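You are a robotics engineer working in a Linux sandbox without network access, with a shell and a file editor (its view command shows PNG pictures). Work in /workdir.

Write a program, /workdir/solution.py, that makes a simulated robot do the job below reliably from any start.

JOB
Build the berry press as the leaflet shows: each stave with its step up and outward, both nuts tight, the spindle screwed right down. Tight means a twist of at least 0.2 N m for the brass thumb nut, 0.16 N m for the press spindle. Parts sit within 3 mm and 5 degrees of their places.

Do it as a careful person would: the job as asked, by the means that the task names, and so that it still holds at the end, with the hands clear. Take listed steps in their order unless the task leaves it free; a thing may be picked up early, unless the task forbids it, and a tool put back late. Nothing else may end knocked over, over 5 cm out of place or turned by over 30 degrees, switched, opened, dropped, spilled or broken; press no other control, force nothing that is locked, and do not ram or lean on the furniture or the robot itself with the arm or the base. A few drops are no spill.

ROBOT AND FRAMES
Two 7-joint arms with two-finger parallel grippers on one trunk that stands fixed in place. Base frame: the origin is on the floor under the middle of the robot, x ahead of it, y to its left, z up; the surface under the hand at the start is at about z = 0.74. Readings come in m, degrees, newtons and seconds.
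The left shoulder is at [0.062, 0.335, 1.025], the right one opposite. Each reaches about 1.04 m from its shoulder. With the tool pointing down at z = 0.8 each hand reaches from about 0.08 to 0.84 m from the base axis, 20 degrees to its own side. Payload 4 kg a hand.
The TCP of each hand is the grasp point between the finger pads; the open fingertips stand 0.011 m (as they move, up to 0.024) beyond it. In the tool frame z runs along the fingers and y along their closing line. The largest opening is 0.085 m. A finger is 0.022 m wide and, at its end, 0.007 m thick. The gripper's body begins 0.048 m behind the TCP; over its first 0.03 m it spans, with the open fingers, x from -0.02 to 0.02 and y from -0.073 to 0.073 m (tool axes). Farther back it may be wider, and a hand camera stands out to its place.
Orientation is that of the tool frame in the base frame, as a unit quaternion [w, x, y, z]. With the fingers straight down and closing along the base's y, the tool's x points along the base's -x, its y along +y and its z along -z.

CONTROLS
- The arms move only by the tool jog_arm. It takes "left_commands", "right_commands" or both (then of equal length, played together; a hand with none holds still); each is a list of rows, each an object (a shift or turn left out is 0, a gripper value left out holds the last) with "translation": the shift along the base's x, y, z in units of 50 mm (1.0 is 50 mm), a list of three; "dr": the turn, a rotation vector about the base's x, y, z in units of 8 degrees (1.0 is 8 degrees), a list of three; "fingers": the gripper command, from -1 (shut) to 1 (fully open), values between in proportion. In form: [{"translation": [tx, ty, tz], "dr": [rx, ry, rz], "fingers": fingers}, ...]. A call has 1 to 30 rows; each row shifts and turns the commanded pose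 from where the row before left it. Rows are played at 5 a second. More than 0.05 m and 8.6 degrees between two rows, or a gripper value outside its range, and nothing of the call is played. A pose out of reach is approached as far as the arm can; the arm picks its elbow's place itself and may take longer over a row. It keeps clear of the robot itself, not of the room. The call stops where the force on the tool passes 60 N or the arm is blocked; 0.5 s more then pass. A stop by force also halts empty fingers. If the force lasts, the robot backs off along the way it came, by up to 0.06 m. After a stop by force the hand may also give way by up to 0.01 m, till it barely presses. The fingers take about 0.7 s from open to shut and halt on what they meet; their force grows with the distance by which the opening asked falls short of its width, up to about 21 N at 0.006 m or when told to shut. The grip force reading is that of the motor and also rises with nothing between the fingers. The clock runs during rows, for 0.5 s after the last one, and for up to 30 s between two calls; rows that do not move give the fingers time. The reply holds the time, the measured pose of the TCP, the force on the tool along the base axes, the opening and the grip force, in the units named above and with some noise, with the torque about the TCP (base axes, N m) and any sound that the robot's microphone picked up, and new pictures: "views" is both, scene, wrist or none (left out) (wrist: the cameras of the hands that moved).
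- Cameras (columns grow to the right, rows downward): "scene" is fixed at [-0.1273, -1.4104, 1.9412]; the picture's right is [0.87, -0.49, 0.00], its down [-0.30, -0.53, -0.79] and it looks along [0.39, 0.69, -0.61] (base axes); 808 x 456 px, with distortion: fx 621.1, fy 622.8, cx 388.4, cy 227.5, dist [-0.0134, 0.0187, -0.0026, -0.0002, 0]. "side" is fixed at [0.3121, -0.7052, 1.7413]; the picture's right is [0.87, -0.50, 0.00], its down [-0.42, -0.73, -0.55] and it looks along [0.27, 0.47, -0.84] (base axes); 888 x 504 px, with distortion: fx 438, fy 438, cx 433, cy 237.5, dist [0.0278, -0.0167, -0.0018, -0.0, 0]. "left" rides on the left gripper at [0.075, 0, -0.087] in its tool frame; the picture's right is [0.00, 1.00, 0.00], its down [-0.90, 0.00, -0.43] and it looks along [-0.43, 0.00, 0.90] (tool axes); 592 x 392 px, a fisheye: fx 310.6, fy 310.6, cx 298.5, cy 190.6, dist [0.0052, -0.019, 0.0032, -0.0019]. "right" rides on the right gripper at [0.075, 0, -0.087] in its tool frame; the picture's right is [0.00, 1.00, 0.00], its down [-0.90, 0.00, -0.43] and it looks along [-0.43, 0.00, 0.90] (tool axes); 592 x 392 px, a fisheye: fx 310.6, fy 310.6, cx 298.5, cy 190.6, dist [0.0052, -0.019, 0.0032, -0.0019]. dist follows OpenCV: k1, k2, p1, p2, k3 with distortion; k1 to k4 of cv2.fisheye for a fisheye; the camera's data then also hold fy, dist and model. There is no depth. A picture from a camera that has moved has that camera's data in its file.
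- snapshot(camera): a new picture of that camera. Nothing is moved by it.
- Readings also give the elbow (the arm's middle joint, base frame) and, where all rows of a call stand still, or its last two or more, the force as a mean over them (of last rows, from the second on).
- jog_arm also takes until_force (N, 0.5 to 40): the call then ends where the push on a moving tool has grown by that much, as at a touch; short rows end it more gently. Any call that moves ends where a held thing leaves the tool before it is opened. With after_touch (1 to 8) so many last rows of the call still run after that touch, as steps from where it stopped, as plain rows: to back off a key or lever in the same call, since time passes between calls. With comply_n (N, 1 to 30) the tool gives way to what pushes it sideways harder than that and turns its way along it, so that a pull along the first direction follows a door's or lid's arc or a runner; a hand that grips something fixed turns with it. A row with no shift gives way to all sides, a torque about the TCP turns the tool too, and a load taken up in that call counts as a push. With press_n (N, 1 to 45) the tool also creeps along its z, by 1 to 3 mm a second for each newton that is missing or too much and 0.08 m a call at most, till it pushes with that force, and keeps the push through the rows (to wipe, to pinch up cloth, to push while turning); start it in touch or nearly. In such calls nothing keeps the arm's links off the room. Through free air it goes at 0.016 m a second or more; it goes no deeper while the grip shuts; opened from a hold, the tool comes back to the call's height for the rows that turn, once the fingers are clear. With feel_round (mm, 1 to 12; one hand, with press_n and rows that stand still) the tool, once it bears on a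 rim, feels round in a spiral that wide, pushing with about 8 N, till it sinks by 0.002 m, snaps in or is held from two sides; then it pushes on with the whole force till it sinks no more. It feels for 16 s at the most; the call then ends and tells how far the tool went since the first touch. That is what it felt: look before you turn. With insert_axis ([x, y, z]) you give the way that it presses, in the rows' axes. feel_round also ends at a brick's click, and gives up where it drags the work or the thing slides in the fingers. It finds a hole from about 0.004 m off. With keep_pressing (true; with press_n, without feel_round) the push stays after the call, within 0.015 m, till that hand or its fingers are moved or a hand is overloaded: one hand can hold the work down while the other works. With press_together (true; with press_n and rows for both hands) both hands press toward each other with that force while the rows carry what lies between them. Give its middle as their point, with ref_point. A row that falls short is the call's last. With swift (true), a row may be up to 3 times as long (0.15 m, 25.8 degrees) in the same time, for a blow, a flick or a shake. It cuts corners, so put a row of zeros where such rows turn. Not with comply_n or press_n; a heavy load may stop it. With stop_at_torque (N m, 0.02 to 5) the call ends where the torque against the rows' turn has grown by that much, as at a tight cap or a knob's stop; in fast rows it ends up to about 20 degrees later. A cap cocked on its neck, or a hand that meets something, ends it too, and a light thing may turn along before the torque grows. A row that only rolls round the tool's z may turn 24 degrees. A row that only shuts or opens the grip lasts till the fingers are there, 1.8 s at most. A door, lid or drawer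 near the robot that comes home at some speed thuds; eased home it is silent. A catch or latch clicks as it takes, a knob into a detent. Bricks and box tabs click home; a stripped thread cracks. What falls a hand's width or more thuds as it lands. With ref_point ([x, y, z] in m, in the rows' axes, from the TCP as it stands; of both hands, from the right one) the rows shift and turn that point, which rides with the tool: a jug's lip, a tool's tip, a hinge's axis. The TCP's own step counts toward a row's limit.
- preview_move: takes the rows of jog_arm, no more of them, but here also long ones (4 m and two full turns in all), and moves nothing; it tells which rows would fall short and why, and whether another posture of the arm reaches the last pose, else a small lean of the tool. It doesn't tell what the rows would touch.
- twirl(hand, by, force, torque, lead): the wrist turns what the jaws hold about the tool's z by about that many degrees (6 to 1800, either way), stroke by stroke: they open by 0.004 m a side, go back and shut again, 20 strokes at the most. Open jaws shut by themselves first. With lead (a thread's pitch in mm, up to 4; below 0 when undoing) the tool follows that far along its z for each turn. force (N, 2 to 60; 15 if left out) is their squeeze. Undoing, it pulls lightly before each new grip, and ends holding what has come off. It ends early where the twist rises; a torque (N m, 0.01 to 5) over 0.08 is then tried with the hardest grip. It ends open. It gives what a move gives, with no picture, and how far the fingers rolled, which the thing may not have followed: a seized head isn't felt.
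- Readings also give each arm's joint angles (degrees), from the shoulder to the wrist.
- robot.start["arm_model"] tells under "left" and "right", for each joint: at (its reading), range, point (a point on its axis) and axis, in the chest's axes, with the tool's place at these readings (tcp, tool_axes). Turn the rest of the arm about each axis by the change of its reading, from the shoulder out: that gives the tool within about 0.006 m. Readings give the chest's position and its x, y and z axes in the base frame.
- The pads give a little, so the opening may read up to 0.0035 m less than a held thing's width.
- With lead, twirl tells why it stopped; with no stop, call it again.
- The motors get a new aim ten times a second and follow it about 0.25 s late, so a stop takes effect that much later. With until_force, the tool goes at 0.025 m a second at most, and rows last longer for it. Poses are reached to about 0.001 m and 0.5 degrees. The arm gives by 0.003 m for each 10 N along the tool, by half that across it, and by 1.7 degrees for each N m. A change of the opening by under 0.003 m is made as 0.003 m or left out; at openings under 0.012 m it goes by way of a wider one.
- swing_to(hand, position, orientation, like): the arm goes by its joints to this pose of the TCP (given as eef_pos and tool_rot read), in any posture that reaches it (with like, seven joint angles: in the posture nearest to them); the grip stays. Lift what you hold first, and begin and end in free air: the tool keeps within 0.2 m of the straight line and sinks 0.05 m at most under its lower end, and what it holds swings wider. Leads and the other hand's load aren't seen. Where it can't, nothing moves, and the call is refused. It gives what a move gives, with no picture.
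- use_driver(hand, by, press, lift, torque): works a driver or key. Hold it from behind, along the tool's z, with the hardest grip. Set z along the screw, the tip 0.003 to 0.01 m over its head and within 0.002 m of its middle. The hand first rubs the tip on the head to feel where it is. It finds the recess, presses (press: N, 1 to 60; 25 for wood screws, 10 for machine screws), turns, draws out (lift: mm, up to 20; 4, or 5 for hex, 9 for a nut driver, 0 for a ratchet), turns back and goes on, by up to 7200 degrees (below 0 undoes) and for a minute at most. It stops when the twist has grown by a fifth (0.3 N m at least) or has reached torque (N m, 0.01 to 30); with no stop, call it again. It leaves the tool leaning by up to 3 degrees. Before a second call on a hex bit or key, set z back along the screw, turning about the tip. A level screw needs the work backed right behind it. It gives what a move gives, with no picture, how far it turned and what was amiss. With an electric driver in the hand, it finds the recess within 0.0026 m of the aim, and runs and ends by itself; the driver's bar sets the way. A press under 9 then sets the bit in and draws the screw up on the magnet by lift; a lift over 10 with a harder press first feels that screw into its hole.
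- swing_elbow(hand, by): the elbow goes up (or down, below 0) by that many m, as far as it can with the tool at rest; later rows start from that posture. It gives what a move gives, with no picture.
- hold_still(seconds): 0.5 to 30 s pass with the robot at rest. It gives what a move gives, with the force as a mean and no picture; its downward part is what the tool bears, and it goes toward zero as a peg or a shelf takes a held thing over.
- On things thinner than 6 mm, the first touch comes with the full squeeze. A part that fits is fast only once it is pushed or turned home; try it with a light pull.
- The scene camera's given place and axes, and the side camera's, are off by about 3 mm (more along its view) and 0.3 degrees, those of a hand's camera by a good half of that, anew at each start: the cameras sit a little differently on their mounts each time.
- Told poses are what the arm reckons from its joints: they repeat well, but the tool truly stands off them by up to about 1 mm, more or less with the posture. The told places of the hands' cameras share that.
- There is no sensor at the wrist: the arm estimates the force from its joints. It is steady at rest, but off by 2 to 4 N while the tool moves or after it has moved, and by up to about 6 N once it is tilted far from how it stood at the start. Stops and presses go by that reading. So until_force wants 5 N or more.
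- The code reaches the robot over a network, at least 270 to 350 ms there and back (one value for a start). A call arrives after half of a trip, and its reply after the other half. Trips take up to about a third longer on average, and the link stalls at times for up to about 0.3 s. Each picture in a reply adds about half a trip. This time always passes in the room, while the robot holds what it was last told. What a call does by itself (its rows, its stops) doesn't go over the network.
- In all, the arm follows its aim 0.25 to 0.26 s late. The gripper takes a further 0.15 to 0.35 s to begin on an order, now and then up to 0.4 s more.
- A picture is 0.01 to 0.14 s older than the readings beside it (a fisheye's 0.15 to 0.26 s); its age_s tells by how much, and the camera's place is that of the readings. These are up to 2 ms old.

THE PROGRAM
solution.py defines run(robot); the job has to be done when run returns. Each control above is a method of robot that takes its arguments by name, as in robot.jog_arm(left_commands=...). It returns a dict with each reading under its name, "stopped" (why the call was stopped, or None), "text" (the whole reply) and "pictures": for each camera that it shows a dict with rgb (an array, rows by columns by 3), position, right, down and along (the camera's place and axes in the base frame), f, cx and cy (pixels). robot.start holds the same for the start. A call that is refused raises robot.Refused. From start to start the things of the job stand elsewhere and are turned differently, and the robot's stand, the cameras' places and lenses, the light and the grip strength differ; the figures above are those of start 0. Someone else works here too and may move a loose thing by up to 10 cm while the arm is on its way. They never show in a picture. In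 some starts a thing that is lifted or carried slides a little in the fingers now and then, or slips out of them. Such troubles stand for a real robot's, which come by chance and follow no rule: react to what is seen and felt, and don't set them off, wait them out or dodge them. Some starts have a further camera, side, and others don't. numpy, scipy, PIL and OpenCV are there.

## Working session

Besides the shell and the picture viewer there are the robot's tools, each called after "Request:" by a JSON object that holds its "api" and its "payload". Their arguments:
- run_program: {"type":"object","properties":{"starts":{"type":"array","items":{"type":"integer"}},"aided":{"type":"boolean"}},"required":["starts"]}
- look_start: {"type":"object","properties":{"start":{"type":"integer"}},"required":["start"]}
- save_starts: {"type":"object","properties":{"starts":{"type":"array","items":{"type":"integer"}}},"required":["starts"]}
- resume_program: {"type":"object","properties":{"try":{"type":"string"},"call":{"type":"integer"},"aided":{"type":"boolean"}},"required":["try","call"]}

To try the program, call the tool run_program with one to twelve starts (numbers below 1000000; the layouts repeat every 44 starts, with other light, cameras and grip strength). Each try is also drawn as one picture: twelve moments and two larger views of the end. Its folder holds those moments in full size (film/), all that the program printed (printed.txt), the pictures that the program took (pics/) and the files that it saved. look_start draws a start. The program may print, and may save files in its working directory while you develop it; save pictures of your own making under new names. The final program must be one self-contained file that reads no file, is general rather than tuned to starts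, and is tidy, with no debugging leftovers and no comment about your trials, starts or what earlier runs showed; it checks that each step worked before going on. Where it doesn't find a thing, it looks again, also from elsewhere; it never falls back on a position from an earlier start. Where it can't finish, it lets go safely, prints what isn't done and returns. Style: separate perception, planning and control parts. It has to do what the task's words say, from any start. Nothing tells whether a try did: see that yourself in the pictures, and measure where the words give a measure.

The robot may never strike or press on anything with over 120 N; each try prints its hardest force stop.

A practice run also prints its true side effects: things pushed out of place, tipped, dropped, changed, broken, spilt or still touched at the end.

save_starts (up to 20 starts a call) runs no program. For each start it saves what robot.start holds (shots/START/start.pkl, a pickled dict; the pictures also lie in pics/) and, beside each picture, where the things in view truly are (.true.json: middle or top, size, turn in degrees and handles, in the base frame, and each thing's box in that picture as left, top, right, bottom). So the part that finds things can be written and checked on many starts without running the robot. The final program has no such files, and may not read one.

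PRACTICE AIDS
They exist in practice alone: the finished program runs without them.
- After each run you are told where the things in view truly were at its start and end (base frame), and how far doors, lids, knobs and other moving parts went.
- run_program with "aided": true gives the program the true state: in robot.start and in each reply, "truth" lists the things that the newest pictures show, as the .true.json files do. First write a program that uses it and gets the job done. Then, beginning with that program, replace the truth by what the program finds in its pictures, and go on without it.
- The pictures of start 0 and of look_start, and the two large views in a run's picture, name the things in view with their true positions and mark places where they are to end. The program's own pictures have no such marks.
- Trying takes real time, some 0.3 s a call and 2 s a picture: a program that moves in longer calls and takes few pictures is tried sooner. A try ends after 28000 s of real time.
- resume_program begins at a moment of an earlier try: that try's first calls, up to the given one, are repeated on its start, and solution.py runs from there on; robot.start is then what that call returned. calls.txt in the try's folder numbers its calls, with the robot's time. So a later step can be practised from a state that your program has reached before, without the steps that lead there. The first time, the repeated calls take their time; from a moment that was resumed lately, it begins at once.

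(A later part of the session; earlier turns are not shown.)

```bash
cd /workdir; cat src/e_planning.py
```

```text
# =====================================================================================
# Planning
# =====================================================================================

SHOULDER = {"left": np.array([0.06, 0.33, 1.025]), "right": np.array([0.06, -0.33, 1.025])}
UPPER_ARM, FOREARM, WRIST_TO_TCP = 0.4208, 0.3143, 0.3095
POINTING_DOWN = np.diag([1.0, -1.0, -1.0, 1.0])


def tool_pose(position, yaw, lean=(0, 0, 0)):
    """The tool pointing down with its camera toward `yaw`, then leant by a level rotation vector."""
    return frame(position) @ turned(lean) @ frame(yaw=yaw) @ POINTING_DOWN


def leaning(toward, angle):
    """The lean that makes the fingers point toward this bearing."""
    return angle * heading(toward - 90)


def lean_and_yaw(pose):
    axis = np.cross(-UP, pose[:3, 2])
    lean = unit(axis) * math.degrees(math.atan2(np.linalg.norm(axis), -pose[2, 2]))
    return lean, yaw_of(turned(-lean) @ pose)


def wrist_of(pose):
    return pose[:3, 3] - WRIST_TO_TCP * pose[:3, 2]


def azimuth(side, position):
    return bearing(position - SHOULDER[side])


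def unwound_yaw(side, pose):
    """The tool's yaw, counted so that turning between two such values never meets the wrist's end."""
    middle = azimuth(side, wrist_of(pose))
    return middle + wrap(lean_and_yaw(pose)[1] - middle)


def line_between(side, start, end, pace):
    """Poses along a straight move, each within one row's limits of the one before."""
    lean_a, lean_b = lean_and_yaw(start)[0], lean_and_yaw(end)[0]
    yaw_a, yaw_b = unwound_yaw(side, start), unwound_yaw(side, end)
    if abs(wrap(yaw_b - yaw_a)) < 15:
        yaw_b = yaw_a + wrap(yaw_b - yaw_a)
    turn = abs(yaw_b - yaw_a) + np.linalg.norm(lean_b - lean_a)
    way = end[:3, 3] - start[:3, 3]
    count = max(1, math.ceil(np.linalg.norm(way) / pace - 1e-6), math.ceil(turn / 8.0))
    return [tool_pose(start[:3, 3] + t * way, yaw_a + t * (yaw_b - yaw_a), lean_a + t * (lean_b - lean_a))
            for t in np.arange(1, count + 1) / count]


def easy_joints(side, pose):
    """Joint angles for this pose with the elbow straight up, near enough to choose a posture by."""
    span = wrist_of(pose) - SHOULDER[side]
    length = min(np.linalg.norm(span), UPPER_ARM + FOREARM - 1e-6)
    rise = math.degrees(math.atan2(span[2], math.hypot(span[0], span[1])))
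    at_shoulder = math.acos(np.clip((UPPER_ARM ** 2 + length ** 2 - FOREARM ** 2) / (2 * UPPER_ARM * length), -1, 1))
    at_elbow = math.acos(np.clip((UPPER_ARM ** 2 + FOREARM ** 2 - length ** 2) / (2 * UPPER_ARM * FOREARM), -1, 1))
    shoulder, elbow = 90 - rise - math.degrees(at_shoulder), 180 - math.degrees(at_elbow)
    rest = inverse(frame(yaw=bearing(span)) @ turned((0, shoulder + elbow, 0))) @ pose @ frame(yaw=180)
    bend = math.degrees(math.acos(np.clip(rest[2, 2], -1, 1)))
    roll = bearing(rest[:3, 2])
    if abs(roll) > 110:
        roll, bend = wrap(roll + 180), -bend
    twist = yaw_of(inverse(frame(yaw=roll) @ turned((0, bend, 0))) @ rest)
    sign = 1 if side == "left" else -1
    return [-sign * bearing(span), shoulder, 0.0, elbow, sign * roll, bend, sign * twist]


def strain(side, pose):
    """0 for an easy pose, growing toward the arm's limits; 1 or more where it is out of reach."""
    joints = easy_joints(side, pose)
    length = np.linalg.norm(wrist_of(pose) - SHOULDER[side])
    return max(0.0, (length - 0.66) / 0.062, (joints[3] - 130) / 14, (abs(joints[5]) - 98) / 15,
               (20 - joints[5]) / 15, (abs(joints[6]) - 120) / 45, (joints[0] - 48) / 18, (-joints[0] - 70) / 50)


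def effort(side, pose):
    """How little the arm likes this pose; infinite out of reach or with the tool nearly level."""
    load = strain(side, pose) if pose[2, 2] < -0.3 else 1
    if load >= 1:
        return math.inf
    turn = wrap(lean_and_yaw(pose)[1] - azimuth(side, wrist_of(pose)))
    return load ** 2 + 0.3 * (turn / 180) ** 2 + 0.3 * ((180 - tilt_of(pose)) / 45) ** 2


def clearance(body, pose, points):
    """The least distance of a body, given in the frame of the tool at `pose`, from the points and the table."""
    local = apply(inverse(pose), points)
    local = local[(np.abs(local[:, :2]).max(axis=1) < 0.16) & (local[:, 2] < 0.16)]
    room = body.at(pose @ body.pose).surface(0.03)[:, 2].min() - TABLE_Z
    return min(room, body.distance(local).min()) if len(local) else room


def within_reach(side, pose):
    inward = -0.01 * heading(azimuth(side, wrist_of(pose)))
    for _ in range(30):
        if np.linalg.norm(wrist_of(pose) - SHOULDER[side]) < 0.718:
            break
        pose = shifted(pose, inward)
    return pose


CRUISE, SKIM = POST_HEIGHT + 0.015, 0.055


def at_height(body, pose, height):
    """The pose, raised or lowered till the body's lowest point is this high over the table."""
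    return raised(pose, TABLE_Z + height - body.at(pose @ body.pose).surface(0.03)[:, 2].min())


def route(side, start, end, body, points, cruise=CRUISE, margin=0.02):
    """Corners of a way from start to end that keeps the body off the points: up, across and down.
    A long way passes over all loose things, since they may have been moved."""
    def passable(a, b, room):
        return all(strain(side, pose) < 1.1 and clearance(body, pose, points) >= room
                   for pose in line_between(side, a, b, 0.015))

    def corner(pose, height):
        return within_reach(side, raised(pose, max(0.0, height - pose[2, 3])))

    lowest = min(start[2, 3], end[2, 3])
    cruising = max(lowest, *(at_height(body, pose, cruise)[2, 3] * (gap(start, end) > 0.15) for pose in (start, end)))
    if cruising == lowest and clearance(body, start, points) >= margin and passable(start, end, margin):
        return [end]
    near_start, near_end = (min(0.004, clearance(body, pose, points) - 0.001) for pose in (start, end))
    for room, first in ((margin, cruising), (0.4 * margin, lowest)):
        for height in np.arange(first, 1.16, 0.02):
            a, b = corner(start, height), corner(end, height)
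            if (clearance(body, a, points) >= room and clearance(body, b, points) >= room and passable(a, b, room)
                    and passable(start, a, near_start) and passable(b, end, near_end)):
                return [a, b, end]
    raise NoWay("there is no free way for the hand")


def low_route(side, stops, body, points):
    """A way along these stops that keeps low wherever the table is bare."""
    stations = [at_height(body, pose, SKIM) for a, b in zip(stops, stops[1:]) for pose in (a, *line_between(side, a, b, 0.02))]
    corners = [stops[0]]
    for free, run in itertools.groupby(stations, lambda pose: strain(side, pose) < 1 and clearance(body, pose, points) > 0.03):
        run = list(run)
        if free and gap(run[0], run[-1]) > 0.07:
            corners += route(side, corners[-1], run[0], body, points, 0) + run[2:-1:2] + run[-1:]
    return corners[1:] + route(side, corners[-1], stops[-1], body, points, 0)


def load_route(side, start, end, body, points):
    """A way for a load. It keeps low, so that a fall does little harm, and goes round what would take it far up."""
    detours = sorted((shifted(end, offset) for offset in ring(0.18, 0, 12)), key=lambda pose: gap(start, pose))
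    ways = []
    for stops in ([start, end], *([start, detour, end] for detour in detours)):
        with contextlib.suppress(NoWay):
            way = low_route(side, stops, body, points)
            ways.append((max(pose[2, 3] for pose in way) + 0.002 * len(ways), way))
            if ways[-1][0] < max(start[2, 3], end[2, 3]) + 0.11:
                break
    if not ways:
        raise NoWay("there is no free way for the load")
    return min(ways, key=lambda pair: pair[0])[1]


LOOKOUTS = ((0.36, 0.5, 30), (0.68, 0.44, 25), (0.68, 0.12, 25), (0.52, 0.28, 25), (0.36, 0.15, 30))


def lookouts(side, attempt):
    """Poses from which a hand sees its half of the table; they differ from attempt to attempt."""
    sign = 1 if side == "left" else -1
    back, aside, yaw = ((0, 0, 0), (0.04, 0.08, 25), (0.02, -0.07, -25))[attempt % 3]
    return [tool_pose((x - back * (x > 0.4), sign * (y + aside), 1.07), sign * yaw, leaning(0, lean)) for x, y, lean in LOOKOUTS]


def viewpoint(point, yaw, lean, distance):
    """The tool pose whose camera has the point in sight at this distance, clear of the fingers."""
    return tool_pose(point, yaw, lean) @ frame((0.225 * distance - 0.075, 0, 0.087 - 0.974 * distance))


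def choose_viewpoint(side, point, turn, distance, body, points):
    """A viewpoint with the camera turned by `turn` from the far side of the point."""
    toward = azimuth(side, point)
    poses = [(viewpoint(point, toward + turn, leaning(toward, lean), distance + more), more)
             for lean in (0, 12, 24, 36) for more in (0, 0.03, 0.06, 0.1)]
    for cost, pose in sorted(((effort(side, pose) + 4 * more, pose) for pose, more in poses), key=lambda pair: pair[0]):
        if math.isfinite(cost) and clearance(body, pose, points) > 0.021:
            return pose
    raise NoWay(f"the {side} hand has no room to look")


def choose_side_view(side, point, across, body, points, things):
    """A viewpoint with a low, free sight of the point, as square as may be to the bearing `across`; or None."""
    options = []
    for aside, lean, turn, distance in itertools.product(range(-75, 76, 25), (35, 45, 55), (0, -60, 60, -90, 90), (0.2, 0.25)):
        toward = azimuth(side, point) + aside
        pose = viewpoint(point, toward + turn, leaning(toward, lean), distance)
        sight = unit(point - place_of(pose @ CAMERA))
        options.append((effort(side, pose) + 2 * sight[2] ** 2 + (sight @ heading(across)) ** 2 + 2 * distance, pose))
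    for cost, pose in sorted(options, key=lambda option: option[0]):
        eye = place_of(pose @ CAMERA)
        if (math.isfinite(cost) and clearance(body, pose, points) > 0.04
                and all(thing.entries(eye, (point - eye)[None]).min() > 0.97 for thing in things)):
            return pose
    return None


class Grip:
    """A tool pose in a part's frame. The tool's axis runs through `centre`, leant about the closing
    line, and the fingertips end `beyond` it, or up to `give` less where something is in their way.
    The fingers come `play` wider than the part is there."""

    def __init__(self, centre, beyond, yaw, lean, width, play, give=0.001):
        self.pose = backed(tool_pose(centre, yaw, leaning(yaw, lean)), fingertip(width) - beyond)
        self.width, self.opening, self.loose, self.give = width, width + play, width + min(play, 0.009), give

    def drawn_back(self, by):
        grip = copy.copy(self)
        grip.pose, grip.give = backed(self.pose, by), self.give - by
        return grip

    def off_table(self, pose):
        """This grip of a part at `pose`, drawn back till the fingertips clear the table."""
        tool, side = pose @ self.pose, self.opening / 2 + 0.0075
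        tips = apply(tool, [(x, y, fingertip(self.width)) for x in (-0.011, 0.011) for y in (-side, side)])
        return self.drawn_back(max(0.0, TABLE_Z + TIP_HEIGHT - tips[:, 2].min()) / max(-tool[2, 2], 0.01))


TIP_HEIGHT = 0.0025
ALL_ROUND = range(0, 360, 30)
LEANS = range(-180, 180, 15)
HOOP_MIDDLE = HOOP_RADIUS - HOOP_WALL / 2


def pan_grips():
    """Grips across the pan's plate. A finger is wider than a slot, so it leans and only its corner dips in."""
    depth, grips = 0.0075, []
    for yaw, lean in itertools.product(range(18, 360, 36), (30, -30, 40, -40)):
        angle = math.radians(lean)
        ahead = math.copysign(0.011, lean) * math.cos(angle) - depth / math.tan(2 * angle)
        tips = ahead * heading(yaw) + (PAN_PLATE - depth + 0.011 * abs(math.sin(angle))) * UP
        grips.append(Grip(tips, 0, yaw, lean, 0.075, 0.006))
    return grips


def fitting_grips(kind):
    """Grips with which a part can be put into its place."""
    if kind == "pan":
        return pan_grips()
    if kind == "stave":
        return [Grip((TAB_MIDDLE, 0, STAVE_STEP + 0.003), 0, yaw, 0, 0.007, 0.012) for yaw in (-90, 90)]
    if kind == "hoop":
        return [Grip(HOOP_MIDDLE * heading(a) + 0.009 * UP, 0, a + turn, 0, HOOP_WALL, 0.012)
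                for a in ALL_ROUND for turn in (-90, 90)]
    if kind == "stamp":
        return [Grip((0, 0, STAMP_HEIGHT - 0.008), 0.01, yaw, 0, 0.028, 0.014) for yaw in ALL_ROUND]
    if kind == "post":
        return [Grip((0, 0, POST_HEIGHT - 0.025), 0.01, yaw, lean, 0.03, 0.016) for yaw in ALL_ROUND for lean in (0, 20)]
    if kind == "beam":
        return [Grip(TIP_HEIGHT * UP, 0, yaw, 0, 0.034, 0.016, 0.004) for yaw in (0, 180)]
    if kind == "nut":
        return [Grip(TIP_HEIGHT * UP, 0, yaw, 0, 0.026, 0.014, 0.002) for yaw in ALL_ROUND]
    return [Grip((0, 0, 0.036), 0.006, yaw, sign * lean, 0.012, 0.012, 0.0125)
            for yaw, sign in ((0, 1), (180, -1)) for lean in (45, 52, 60, 70)]


def holds(kind):
    """Where the fingers can hold a part: each a centre, how far beyond it they reach, their yaw and the width."""
    if kind == "stave":
        return [((0, 0, z), 0.006, yaw, width) for z in (0.065, 0.045, 0.02)
                for yaw, width in ((0, 0.02), (180, 0.02), (90, 0.012), (-90, 0.012))]
    if kind == "hoop":
        return [(HOOP_MIDDLE * heading(a) + 0.011 * UP, 0.0085, a + turn, HOOP_WALL) for a in ALL_ROUND for turn in (-90, 90)]
    if kind == "stamp":
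        return [((0, 0, z), 0.01, yaw, 0.028) for z in (0.065, 0.04) for yaw in ALL_ROUND]
    if kind == "post":
        return [((0, 0, z), 0.01, yaw, 0.03) for z in (0.09, 0.062, 0.03) for yaw in ALL_ROUND]
    if kind == "beam":
        return [((x, 0, 0.011), 0.0085, yaw, 0.034) for x in (0, -0.025, 0.025) for yaw in (0, 180)]
    if kind == "nut":
        return [(aside * heading(yaw) + 0.01 * UP, 0.0075, yaw, 0.026) for aside in (0, -0.006, 0.006) for yaw in ALL_ROUND]
    return [((0, 0, z), 0.006, yaw, 0.012) for z in (0.046, 0.035, 0.022) for yaw in (0, 180)]


@functools.lru_cache(maxsize=None)
def moving_grips(kind):
    """Grips with which a part can be set down elsewhere. Leaning ones reach farther, and they can turn it over."""
    if kind == "pan":
        return pan_grips()
    surface = Thing(kind, np.eye(4)).surface(0.005)
    grips = [Grip(centre, beyond, yaw, lean, width, play, 0.0125) for centre, beyond, yaw, width in holds(kind)
             for lean in LEANS for play in (0.014, 0.007)]
    return [grip for grip in grips if gripper(grip.pose, grip.opening).distance(surface).min() > 0.002]


def has_room(pose, opening, points, room=0.003):
    """Whether the hand can stand at this pose and come to it along its axis."""
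    hand = gripper(np.eye(4), opening)
    return all(clearance(hand, backed(pose, by), points) >= (room if by else 0.5 * room) for by in (0, 0.02, 0.05))


def choose_goal(side, grip, goals, rise, points, extras=0.0, turn=0.0):
    """The index of the easiest goal for a part in this grip, and its cost. The part comes down
    by `rise` and is then turned by `turn` about its axis."""
    costs = np.array([max(effort(side, pose @ grip.pose) for pose in (raised(goal, rise), goal, goal @ frame(yaw=turn)))
                      for goal in goals])
    costs += extras
    for index in np.argsort(costs):
        pose = goals[index] @ grip.pose
        if math.isfinite(costs[index]) and all(has_room(raised(pose, by), grip.loose, points) for by in (0, 0.04, 0.09)):
            return index, costs[index]
    return None, math.inf


def choose_grip(thing, grips, points, follow_up, failed):
    """The hand and grip that take the thing most easily. `follow_up(side, grip)` is the cost of what comes after.
    A grip costs more for each like one that has `failed`, given as a side and a tool pose."""
    options = []
    for side, full in itertools.product(SHOULDER, grips):
        grip = full.off_table(thing.pose)
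        if grip.give >= 0:
            pose = thing.pose @ grip.pose
            like = sum(hand == side and gap(pose, other) < 0.012 and np.linalg.norm(rotation_between(pose, other)) < 12
                       for hand, other in failed)
            options.append((max(effort(side, pose), effort(side, raised(pose, 0.03))) + 20 * (full.give - grip.give)
                            + 20 * max(0.0, 0.012 - grip.opening + grip.width) + 0.5 * like
                            + 0.7 * (strain(side, within_reach(side, raised(pose, 0.2))) > 1.05), side, grip))
    best, weighed = (math.inf, None, None), 0
    for cost, side, deepest in sorted(options, key=lambda option: option[0]):
        if cost >= best[0] or weighed >= 24:
            break
        for back in np.arange(0, deepest.give + 1e-6, 0.003):
            grip = deepest.drawn_back(back)
            pose = thing.pose @ grip.pose
            if has_room(pose, grip.opening, points):
                cramped = max(0.0, 0.012 - gripper(pose, grip.opening).distance(points).min()) / 0.03
                total = cost + 20 * back + cramped + follow_up(side, grip)
                weighed += math.isfinite(total)
                if total < best[0]:
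                    best = (total, side, grip)
                break
    return best[1:]


def handy_rests(kind):
    """How a part is best set down: the usual way, else on its side, which is halfway there, else upside down."""
    groups = [[pose for rest in REST_POSES[kind][1:] if low < tilt_of(rest) < low + 90 for pose in turns_of(rest, kind)]
              for low in (45, 135)]
    return [REST_POSES[kind][:1], *filter(None, groups)]


def free_spots(side, thing, rests, points, table, count=4):
    """Handy poses on the bare table for a thing in one of these rests, and what each costs.
    A part on its side lies across the arm's way, so that the hand can lean toward either end of it."""
    places = CELLS[::7, ::7].reshape(-1, 2)
    reach = np.linalg.norm(places - SHOULDER[side][:2], axis=1)
    places, reach = (values[(reach > 0.3) & (reach < 0.62)] for values in (places, reach))
    tree, yaws, costs = cKDTree(points[:, :2]), np.array(ALL_ROUND), []
    roomy = 0.07 if rests[0] is REST_POSES[thing.kind][0] else 0.15
    for yaw in yaws:
        footprint = places[:, None] + np.unique(thing.at(frame(yaw=yaw) @ rests[0]).surface(0.02)[:, :2].round(3), axis=0)
        room = tree.query(footprint, distance_upper_bound=roomy)[0].min(axis=1)
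        cost = (10 * np.maximum(0, roomy - room) + 3 * np.maximum(0, reach - 0.52)
                + 0.7 * np.linalg.norm(places - thing.pose[:2, 3], axis=1))
        away = np.degrees(np.arctan2(*(places - SHOULDER[side][:2]).T[::-1]))
        askew = np.abs(np.abs(wrap(yaw - away)) - 90) * (45 < tilt_of(rests[0]) < 135)
        costs.append(np.where((room > 0.02) & (inset(table, footprint).min(axis=1) > 0.025) & (askew < 35), cost, np.inf))
    costs, spots, extras = np.array(costs), [], []
    for _ in range(count):
        index = costs.min(axis=0).argmin()
        for (yaw, cost), rest in itertools.product(zip(yaws, costs[:, index]), rests):
            if math.isfinite(cost):
                spots.append(frame((*places[index], TABLE_Z), yaw) @ rest)
                extras.append(cost)
        costs[:, np.linalg.norm(places - places[index], axis=1) < 0.07] = np.inf
    return spots, np.array(extras)


def plan_move(thing, points, kept_clear, table, failed):
    """Hand, grip and goal for setting a part down in a handier place, upright if that can be done; or None."""
    for rests in handy_rests(thing.kind):
        spots = {side: free_spots(side, thing, rests, np.vstack([points, kept_clear]), table) for side in SHOULDER}

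        def placing(side, grip):
            return choose_goal(side, grip, spots[side][0], 0.04, points, spots[side][1])

        side, grip = choose_grip(thing, moving_grips(thing.kind), points, lambda s, g: placing(s, g)[1], failed)
        if side is not None:
            return side, grip, spots[side][0][placing(side, grip)[0]]
    return None


def plan_drag(thing, points, table):
    """A hand, a pose with its shut fingers on top of a part, and a shift that gives the part more room
    or topples a beam from its side onto its underside."""
    surface, tree, middle = thing.surface(0.005), cKDTree(points), middle_of(thing)
    top = surface[np.argmax(surface[:, 2] - 0.5 * np.linalg.norm((surface - middle)[:, :2], axis=1))]
    options = []
    for shift in (*ring(0.035, 0, 12), *ring(0.07, 0, 12)):
        start, *way, end = (tree.query(surface + share * shift)[0].min() for share in np.linspace(0, 1, 6))
        if inset(table, surface + shift).min() > 0.04:
            righting = -unit(shift) @ thing.pose[:3, 2] * (thing.kind == "beam")
            worth = 30 * min(end, 0.04) - 200 * max(0.0, start - min(way)) + righting
            for side, yaw, lean in itertools.product(SHOULDER, ALL_ROUND, (0, 20)):
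                pose = backed(tool_pose(top, yaw, leaning(azimuth(side, top), lean)), fingertip(0) + 0.003)
                options.append((0.3 * max(effort(side, pose), effort(side, shifted(pose, shift))) - worth, side, pose, shift))
    for cost, side, pose, shift in sorted(options, key=lambda option: option[0]):
        if math.isfinite(cost) and all(has_room(shifted(pose, share * shift), 0, points) for share in (0, 0.5, 1)):
            return side, pose, shift
    raise Trouble(f"no hand can get at the {thing.kind}")


def plan_put_away(side, load, grip, points, table):
    """A goal on the table for a part that is in the hand."""
    thing = load.at(frame(SHOULDER[side] + (0.42, 0, 0)))
    for rests in handy_rests(load.kind):
        spots, costs = free_spots(side, thing, rests, points, table)
        index = choose_goal(side, grip, spots, 0.04, points, costs)[0]
        if index is not None:
            return spots[index]
    raise Trouble(f"there is no room to put the {load.kind} down")


CARRY_HEIGHT = 0.045


def in_the_way(scene, site):
    """The things that the base would meet on its way to a site, or that would stand too close to it there."""
    base = scene["base"]
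    board = Thing("base", base.pose, [Box((-0.08, 0.08), (-0.125, 0.125), (-0.1, 0.3))])
    names = []
    for name, thing in scene.things.items():
        if name == "base" or name in scene.fitted or gap(thing.pose, site) > 0.6:
            continue
        points = thing.surface(0.02)
        tall = points[:, 2].max() > TABLE_Z + CARRY_HEIGHT - 0.012
        start = board.distance(points).min()
        passing = min(board.at(blend(base.pose, site, share)).distance(points).min() for share in (0.1, 0.2, 0.35, 0.5, 0.7, 0.85))
        if board.at(site).distance(points).min() < (0.035 if tall else 0.025) or (tall and passing < min(0.015, start - 0.002)):
            names.append(name)
    return names


def choose_site(scene):
    """Where the base is to stand so that both hands can work on it, and what has to make way for that."""
    base, options = scene["base"], []
    corners = [(x, y, 0) for x in (-0.08, 0.08) for y in (-0.125, 0.125)]
    sites = [frame((x, y, TABLE_Z), yaw_of(base.pose) + turn) for x in np.arange(0.42, 0.58, 0.01)
             for y in np.arange(-0.1, 0.101, 0.02) for turn in (0, -15, 15, -30, 30, -50, 50, -70, 70)]
    for site in [base.pose, *sites]:
        stretch = max(gap(site @ rod, frame(shoulder)) for rod in RODS for shoulder in SHOULDER.values())
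        if stretch < 0.665 and inset(scene.table, apply(site, corners)).min() > 0.008:
            turn = abs(wrap(yaw_of(site) - yaw_of(base.pose)))
            options.append(((max(0.0, stretch - 0.595) / 0.035) ** 2 + 2 * gap(site, base.pose) + (turn / 60) ** 2
                            + 0.3 * (site is not base.pose), site))
    best = (math.inf, None, None)
    for cost, site in sorted(options, key=lambda option: option[0]):
        if cost >= best[0]:
            break
        names = [] if site is base.pose else in_the_way(scene, site)
        total = cost + sum({"pan": 1.0, "block": math.inf, "rack": math.inf, "leaflet": math.inf}.get(name, 0.3) for name in names)
        if total < best[0]:
            best = (total, site, names)
    if best[1] is None:
        raise Trouble("there is no place for the base within reach")
    return best[1:]


def plan_carry(base, site, points):
    """For each hand, a grip on one of the base's rods that serves all the way to the site."""
    stations = [base.pose, raised(base.pose, CARRY_HEIGHT), raised(blend(base.pose, site, 0.5), CARRY_HEIGHT),
                raised(site, CARRY_HEIGHT)]

    def choices(side, rod):
        grips = [Grip(apply(rod, (0, 0, ROD_TOP - 0.02)), 0.025, yaw, lean, 0.008, 0.024)
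                 for yaw in ALL_ROUND for lean in (0, 15, -15, 30, -30)]
        costs = [max(effort(side, pose @ grip.pose) for pose in stations) for grip in grips]
        return [(costs[k], grips[k]) for k in np.argsort(costs)[:16] if math.isfinite(costs[k])
                and all(has_room(pose @ grips[k].pose, grips[k].opening, points, 0.012) for pose in (base.pose, site))]

    def crossing(left, right):
        return max(0.0, *((pose @ (right - left))[1, 3] for pose in stations))

    pairs = [(a[0] + b[0] + 4 * crossing(*rods), a[1], b[1]) for rods in (RODS, RODS[::-1])
             for a, b in itertools.product(choices("left", rods[0]), choices("right", rods[1]))]
    for _, left, right in sorted(pairs, key=lambda pair: pair[0]):
        if all(gripper(backed(left.pose, by), left.opening).distance(
                gripper(backed(right.pose, by), right.opening).surface(0.015)).min() > 0.05 for by in (0, 0.06)):
            return {"left": left, "right": right}
    raise Trouble("the hands cannot carry the base")
```

```bash
cd /workdir; cat src/g_skills.py
```

```text
PARK = {"left": tool_pose((0.24, 0.5, 1.08), 45), "right": tool_pose((0.24, -0.5, 1.08), -45)}
HOVER = 0.05
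SEARCH = np.vstack([[(0, 0, 0)] * 2, ring(1, 0, 4), ring(1.5, 0, 4, 45), ring(2.2, 0, 8)])


class Worker:
    """The two hands' skills: getting about, looking, taking, seating and letting go."""

    def __init__(self, robot):
        self.link = Link(robot)
        self.hands = {side: Hand(self.link, side) for side in SHOULDER}
        self.scene = Scene()
        self.surveys, self.failed_grips = 0, []

    # ---- Getting about

    def partner(self, hand):
        return self.hands["left" if hand.side == "right" else "right"]

    def surroundings(self, hand):
        other = self.partner(hand)
        return np.vstack([self.scene.obstacles(), other.body.at(other.pose).surface(0.012)])

    def travel(self, hand, target):
        hand.move(*(load_route if hand.load else route)(hand.side, hand.aim, target, hand.body, self.surroundings(hand)))

    def park(self, hand):
        if gap(hand.aim, PARK[hand.side]) > 0.02:
            self.travel(hand, PARK[hand.side])
        if np.abs(wrap(np.subtract(hand.reading("joint angles"), easy_joints(hand.side, hand.aim)))).max() > 50:
            hand.swing(PARK[hand.side])

    def use(self, side):
        """This hand, with the other one out of its way."""
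        hand = self.hands[side]
        self.park(self.partner(hand))
        return hand

    def swing_clear(self, hand):
        """Parks a hand without a planned way: straight up, then by its joints."""
        hand.aim = hand.pose
        hand.go(within_reach(hand.side, raised(hand.aim, max(0.0, PARK[hand.side][2, 3] - hand.aim[2, 3]))), pace=STEADY)
        hand.swing(PARK[hand.side])

    def withdraw(self, hand):
        """Lifts a hand out of wherever it was stopped, and puts away what it still holds."""
        points = self.scene.obstacles()
        hand.aim = hand.pose
        rise = next((z for z in steps(0, 0.24, 0.02) if clearance(hand.body, raised(hand.aim, z), points) > 0.025), 0.1)
        stuck = hand.touch(rise * UP, 14, SLOW)
        hand.aim = hand.pose
        if hand.empty:
            hand.load = None
        if hand.load and stuck:
            self.let_go(hand, draw=HOVER)
        elif hand.load:
            self.put_away(hand)
        try:
            self.park(hand)
        except Trouble:
            self.swing_clear(hand)

    def clear_hands(self):
        """Leaves both hands empty and parked."""
        for hand in sorted(self.hands.values(), key=lambda hand: hand.load is not None):
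            self.withdraw(hand)

    # ---- Looking

    def survey(self):
        """Looks over the whole table with both hands, each time from other places."""
        views = []
        for side in SHOULDER:
            hand = self.use(side)
            hand.set_opening(MAX_OPENING)
            for pose in lookouts(side, self.surveys):
                if clearance(hand.body, pose, self.scene.obstacles()) > 0.021:
                    self.travel(hand, pose)
                    views.append(hand.look())
        self.surveys += 1
        self.scene.update(Survey(views))
        for name in LOOSE:
            if self.surveys > 1 and name not in self.scene.things and kind_of(name) in COLOURS:
                self.track_down(name, views)

    def track_down(self, name, views):
        """Searches for a part that has fallen, with close views of where it seems to be or else of the press."""
        looked = []
        while True:
            found = Hunt(views, kind_of(name), self.scene.others(name), self.scene.table).find() if views else self.scene[name]
            self.scene.things.pop(name, None)
            if found is not None:
                self.scene.things[name] = found
            point = apply(self.scene["base"].pose, (0, 0, 0.05)) if found is None else middle_of(found)
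            if len(looked) == 3 or any(np.linalg.norm(point - other) < 0.05 for other in looked):
                return
            looked.append(point)
            views = views + self.look_about(point)

    def look_about(self, point):
        """Close views of a point from both sides and from beyond."""
        hand = self.use(min(SHOULDER, key=lambda side: gap(frame(SHOULDER[side]), frame(point))))
        views = []
        for offset in ((0, 0.11, 0), (0.08, 0, 0), (0, -0.11, 0)):
            with contextlib.suppress(NoWay):
                views += self.look_round(hand, apply(frame(point, azimuth(hand.side, point)), offset), 0.22, (0,))
        return views

    def look_round(self, hand, point, distance=0.25, turns=(-45, 45)):
        """Views of a point with the empty hand turned these ways."""
        hand.set_opening(MAX_OPENING)
        views = []
        for turn in turns:
            self.travel(hand, choose_viewpoint(hand.side, point, turn, distance, hand.body, self.surroundings(hand)))
            views.append(hand.look())
        return views

    def calibrate(self, hand):
        """Finds how the hand's camera sits on its mount, from the holes of the empty pan."""
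        pan = self.scene["pan"]
        views = self.look_round(hand, apply(pan.pose, (0, 0, PAN_PLATE)), turns=(-85, 0, 85))
        hand.mount, pan.pose = calibrate_mount(views, pan, self.scene.others("pan"))

    def measure(self, name, views):
        """Corrects a thing's pose in the scene from close views."""
        held = [hand.carried for hand in self.hands.values() if hand.load]
        fit = locate(self.scene[name], views, self.scene.others(name) + held)
        if not fit.good(0.4):
            raise Trouble(f"the {name} is not seen where it was")
        self.scene.put(name, fit.pose)

    def measure_load(self, hand, views):
        """Corrects how the load sits in the fingers; the first view is the hand's own."""
        if hand.empty:
            raise Trouble(f"the {hand.load_name} has slipped out of the fingers")
        tool = views[0].tool
        fit = locate_held(hand.load.at(tool @ hand.load.pose), views, self.scene.others())
        if fit.count >= 12 and fit.support < 0.25:
            raise Trouble(f"the {hand.load_name} is not seen in the fingers")
        if fit.good(0.4):
            hand.load.pose = inverse(tool) @ fit.pose

    # ---- Taking and letting go

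    def reach_for(self, hand, name, grip, look=True):
        """Brings the open fingers round a thing, as a rule after a close look at it."""
        thing = self.scene[name]
        hand.set_opening(grip.opening)
        self.travel(hand, within_reach(hand.side, backed(thing.pose @ grip.pose, HOVER)))
        if look:
            self.measure(name, [hand.look()])
        pose = thing.pose @ grip.pose
        near = backed(pose, 0.022)
        hand.move(near)
        hand.settle(near)
        if hand.touch(0.022 * pose[:3, 2], 10, SLOW) and (place_of(pose) - place_of(hand.pose)) @ pose[:3, 2] > 0.003:
            hand.move(backed(hand.aim, HOVER), pace=STEADY)
            raise Trouble(f"the fingers met something on the way to the {name}")

    def close_on(self, hand, name, grip):
        hand.set_opening(0)
        if not hand.spans(grip.width):
            hand.set_opening(grip.opening)
            hand.move(backed(hand.aim, HOVER), pace=STEADY)
            raise Trouble(f"the fingers did not get hold of the {name}")
        thing, self.scene.handled = self.scene.things.pop(name), name
        miss = inverse(hand.pose) @ thing.pose @ grip.pose
        held = frame((miss[0, 3], 0, miss[2, 3])) @ inverse(grip.pose)
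        hand.load, hand.load_name, hand.grip = thing.at(held), name, grip

    def take(self, hand, name, grip):
        """Grips a thing, lifts it and sees how it sits in the fingers."""
        in_rack = name in self.scene.riders("rack")
        self.failed_grips.append((hand.side, self.scene[name].pose @ grip.pose))
        self.reach_for(hand, name, grip)
        self.close_on(hand, name, grip)
        hand.move(raised(hand.aim, 0.03), pace=0.01)
        if not in_rack:
            self.measure_load(hand, [hand.look()])
        self.failed_grips.pop()

    def let_go(self, hand, pose=None, draw=0.035):
        """Opens and draws back. The scene gets the load at `pose`, else where the hand had it."""
        thing = hand.carried if pose is None else hand.load.at(pose)
        self.scene.things[hand.load_name], hand.load = thing, None
        hand.set_opening(hand.grip.loose)
        if draw:
            hand.move(backed(hand.aim, draw), pace=0.01)

    def set_down(self, hand, spot):
        """Puts the load on the table at this pose."""
        self.travel(hand, raised(hand.pose_for(spot), 0.035))
        self.measure_load(hand, [hand.look()])
        hand.move(raised(hand.pose_for(spot), 0.015), pace=STEADY)
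        hand.touch(-0.025 * UP, pace=SLOW)
        self.let_go(hand, spot, HOVER)

    def set_aside(self, name, kept_clear=np.zeros((0, 3))):
        """Moves a part to a handy, free place on the table, and stands it up if it lies."""
        for _ in range(3):
            plan = plan_move(self.scene[name], self.scene.obstacles(name), kept_clear, self.scene.table, self.failed_grips)
            if plan:
                break
            self.drag_clear(name)
        else:
            raise Trouble(f"no hand can move the {name}")
        side, grip, spot = plan
        hand, tilt = self.use(side), tilt_of(self.scene[name].pose)
        self.take(hand, name, grip)
        self.set_down(hand, spot)
        if abs(tilt_of(spot) - tilt) > 30:
            self.track_down(name, [])

    def drag_clear(self, name):
        """Draws a part that cannot be gripped where it lies toward more room, with the shut fingers pressed on it."""
        side, pose, shift = plan_drag(self.scene[name], self.scene.obstacles(name), self.scene.table)
        hand = self.use(side)
        hand.set_opening(0)
        self.travel(hand, backed(pose, 0.03))
        if hand.touch(0.045 * pose[:3, 2], 6, SLOW):
            hand.go(shifted(hand.aim, shift), pace=0.004, press_n=6)
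            self.scene.put(name, shifted(self.scene[name].pose, shift))
        hand.move(backed(hand.aim, HOVER), pace=0.01)
        self.scene.handled = name
        self.track_down(name, [])

    def put_away(self, hand):
        """Sets the load down on a free place by feel, however it may sit in the fingers by now."""
        spot = plan_put_away(hand.side, hand.load, hand.grip, self.scene.obstacles(), self.scene.table)
        self.travel(hand, within_reach(hand.side, raised(hand.pose_for(spot), 0.12)))
        with contextlib.suppress(Trouble):
            self.measure_load(hand, [hand.look()])
        hand.go(raised(hand.pose_for(spot), 0.06), pace=SLOW, until_force=8)
        hand.touch(-0.07 * UP, pace=SLOW)
        self.let_go(hand, spot, HOVER)

    def seat(self, hand, line_up, entry, enough, step=0.001):
        """Lowers the load into a close fit, trying round about where it catches.

        `line_up()` looks and gives the load's goal. It can first catch at the height `entry`
        over that goal, and is taken to be in once it is less than `enough` over it.
        """
        for attempt, offset in enumerate(SEARCH):
            if attempt in (0, 1, 6, 10):
                goal = line_up()
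            hover = raised(hand.pose_for(shifted(goal, offset * step)), entry + 0.003)
            hand.move(raised(hover, 0.003), hover, pace=0.01)
            hand.settle(hover, place_of(hand.load.pose))
            hand.touch(-(entry + 0.003 - enough + 0.004) * UP)
            if hand.carried.pose[2, 3] - goal[2, 3] < enough:
                return goal
            hand.move(raised(hand.aim, hover[2, 3] + 0.003 - hand.aim[2, 3]), pace=SLOW)
        raise Trouble(f"the {hand.load_name} does not go into its place")

    def bottom_out(self, hand, goal, slack=0.003):
        """Lowers the seated load till it rests, which has to be within `slack` of its goal."""
        for force, pace in ((8, SLOW), (9, CREEP), (13, CREEP)):
            hand.touch(-(hand.carried.pose[2, 3] - goal[2, 3] + 0.006) * UP, force, pace)
            if hand.carried.pose[2, 3] - goal[2, 3] < 0.003:
                return
        if hand.carried.pose[2, 3] - goal[2, 3] > slack:
            raise Trouble(f"the {hand.load_name} does not go all the way down")

    def rub_on(self, hand, point):
        """Presses lightly on a point with the shut fingers and moves them in small circles."""
        hand.set_opening(0)
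        above = backed(tool_pose(point, azimuth(hand.side, point)), fingertip(0) + 0.025)
        self.travel(hand, above)
        if hand.touch(-0.03 * UP, 10, SLOW):
            hand.follow([shifted(hand.aim, offset) for offset in (*ring(0.002, 0, 8), *ring(0.003, 0, 8), (0, 0, 0))], press_n=7)
        hand.move(above, pace=STEADY)

    # ---- Both hands together

    def carry(self, grips, poses, **options):
        """Both hands take the base through these poses. Gives the reason if they stopped early."""
        for first in range(0, len(poses), MAX_ROWS):
            plans = {side: rows_along(self.hands[side].aim, [pose @ grip for pose in poses[first:first + MAX_ROWS]])
                     for side, grip in grips.items()}
            stopped = self.link.call("jog_arm", **{f"{side}_commands": plans[side][0] for side in plans}, **options)["stopped"]
            for side, hand in self.hands.items():
                hand.aim = hand.pose if stopped else plans[side][1]
            if stopped:
                return stopped
        return None

    def set_both(self, opening):
        self.link.call("jog_arm", **{f"{side}_commands": [finger_row(opening)] for side in SHOULDER})

    def carry_base(self, site):
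        """Lifts the base by its two rods and sets it down at the site."""
        base = self.scene["base"]
        grips = plan_carry(base, site, self.scene.obstacles("base"))
        self.use("left")
        for side, grip in grips.items():
            self.reach_for(self.hands[side], "base", grip, look=side == "left")
        start = base.pose
        holds = {side: inverse(start) @ hand.aim for side, hand in self.hands.items()}
        count = max(2, math.ceil(gap(start, site) / 0.008), math.ceil(abs(wrap(yaw_of(site) - yaw_of(start))) / 3))
        way = ([raised(start, z) for z in steps(0, CARRY_HEIGHT, 0.006)]
               + [raised(blend(start, site, share), CARRY_HEIGHT) for share in np.linspace(0, 1, count + 1)]
               + [raised(site, z) for z in steps(0.012, CARRY_HEIGHT, 0.006)[::-1]])
        self.set_both(0)
        stopped = "did not get hold of its rods"
        if all(hand.spans(0.008) for hand in self.hands.values()):
            stopped = self.carry(holds, way)
            now = self.hands["left"].aim @ inverse(holds["left"])
            self.carry(holds, [raised(now, -z) for z in steps(0, now[2, 3] - TABLE_Z + 0.003, 0.002)], until_force=10)
        now = self.hands["left"].pose @ inverse(holds["left"])
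        self.scene.put("base", frame((*now[:2, 3], TABLE_Z), yaw_of(now)))
        self.set_both(grips["left"].opening)
        for hand in self.hands.values():
            hand.move(backed(hand.aim, 0.06), pace=STEADY)
        self.clear_hands()
        if stopped:
            raise Trouble(f"the hands with the base {stopped}")
```

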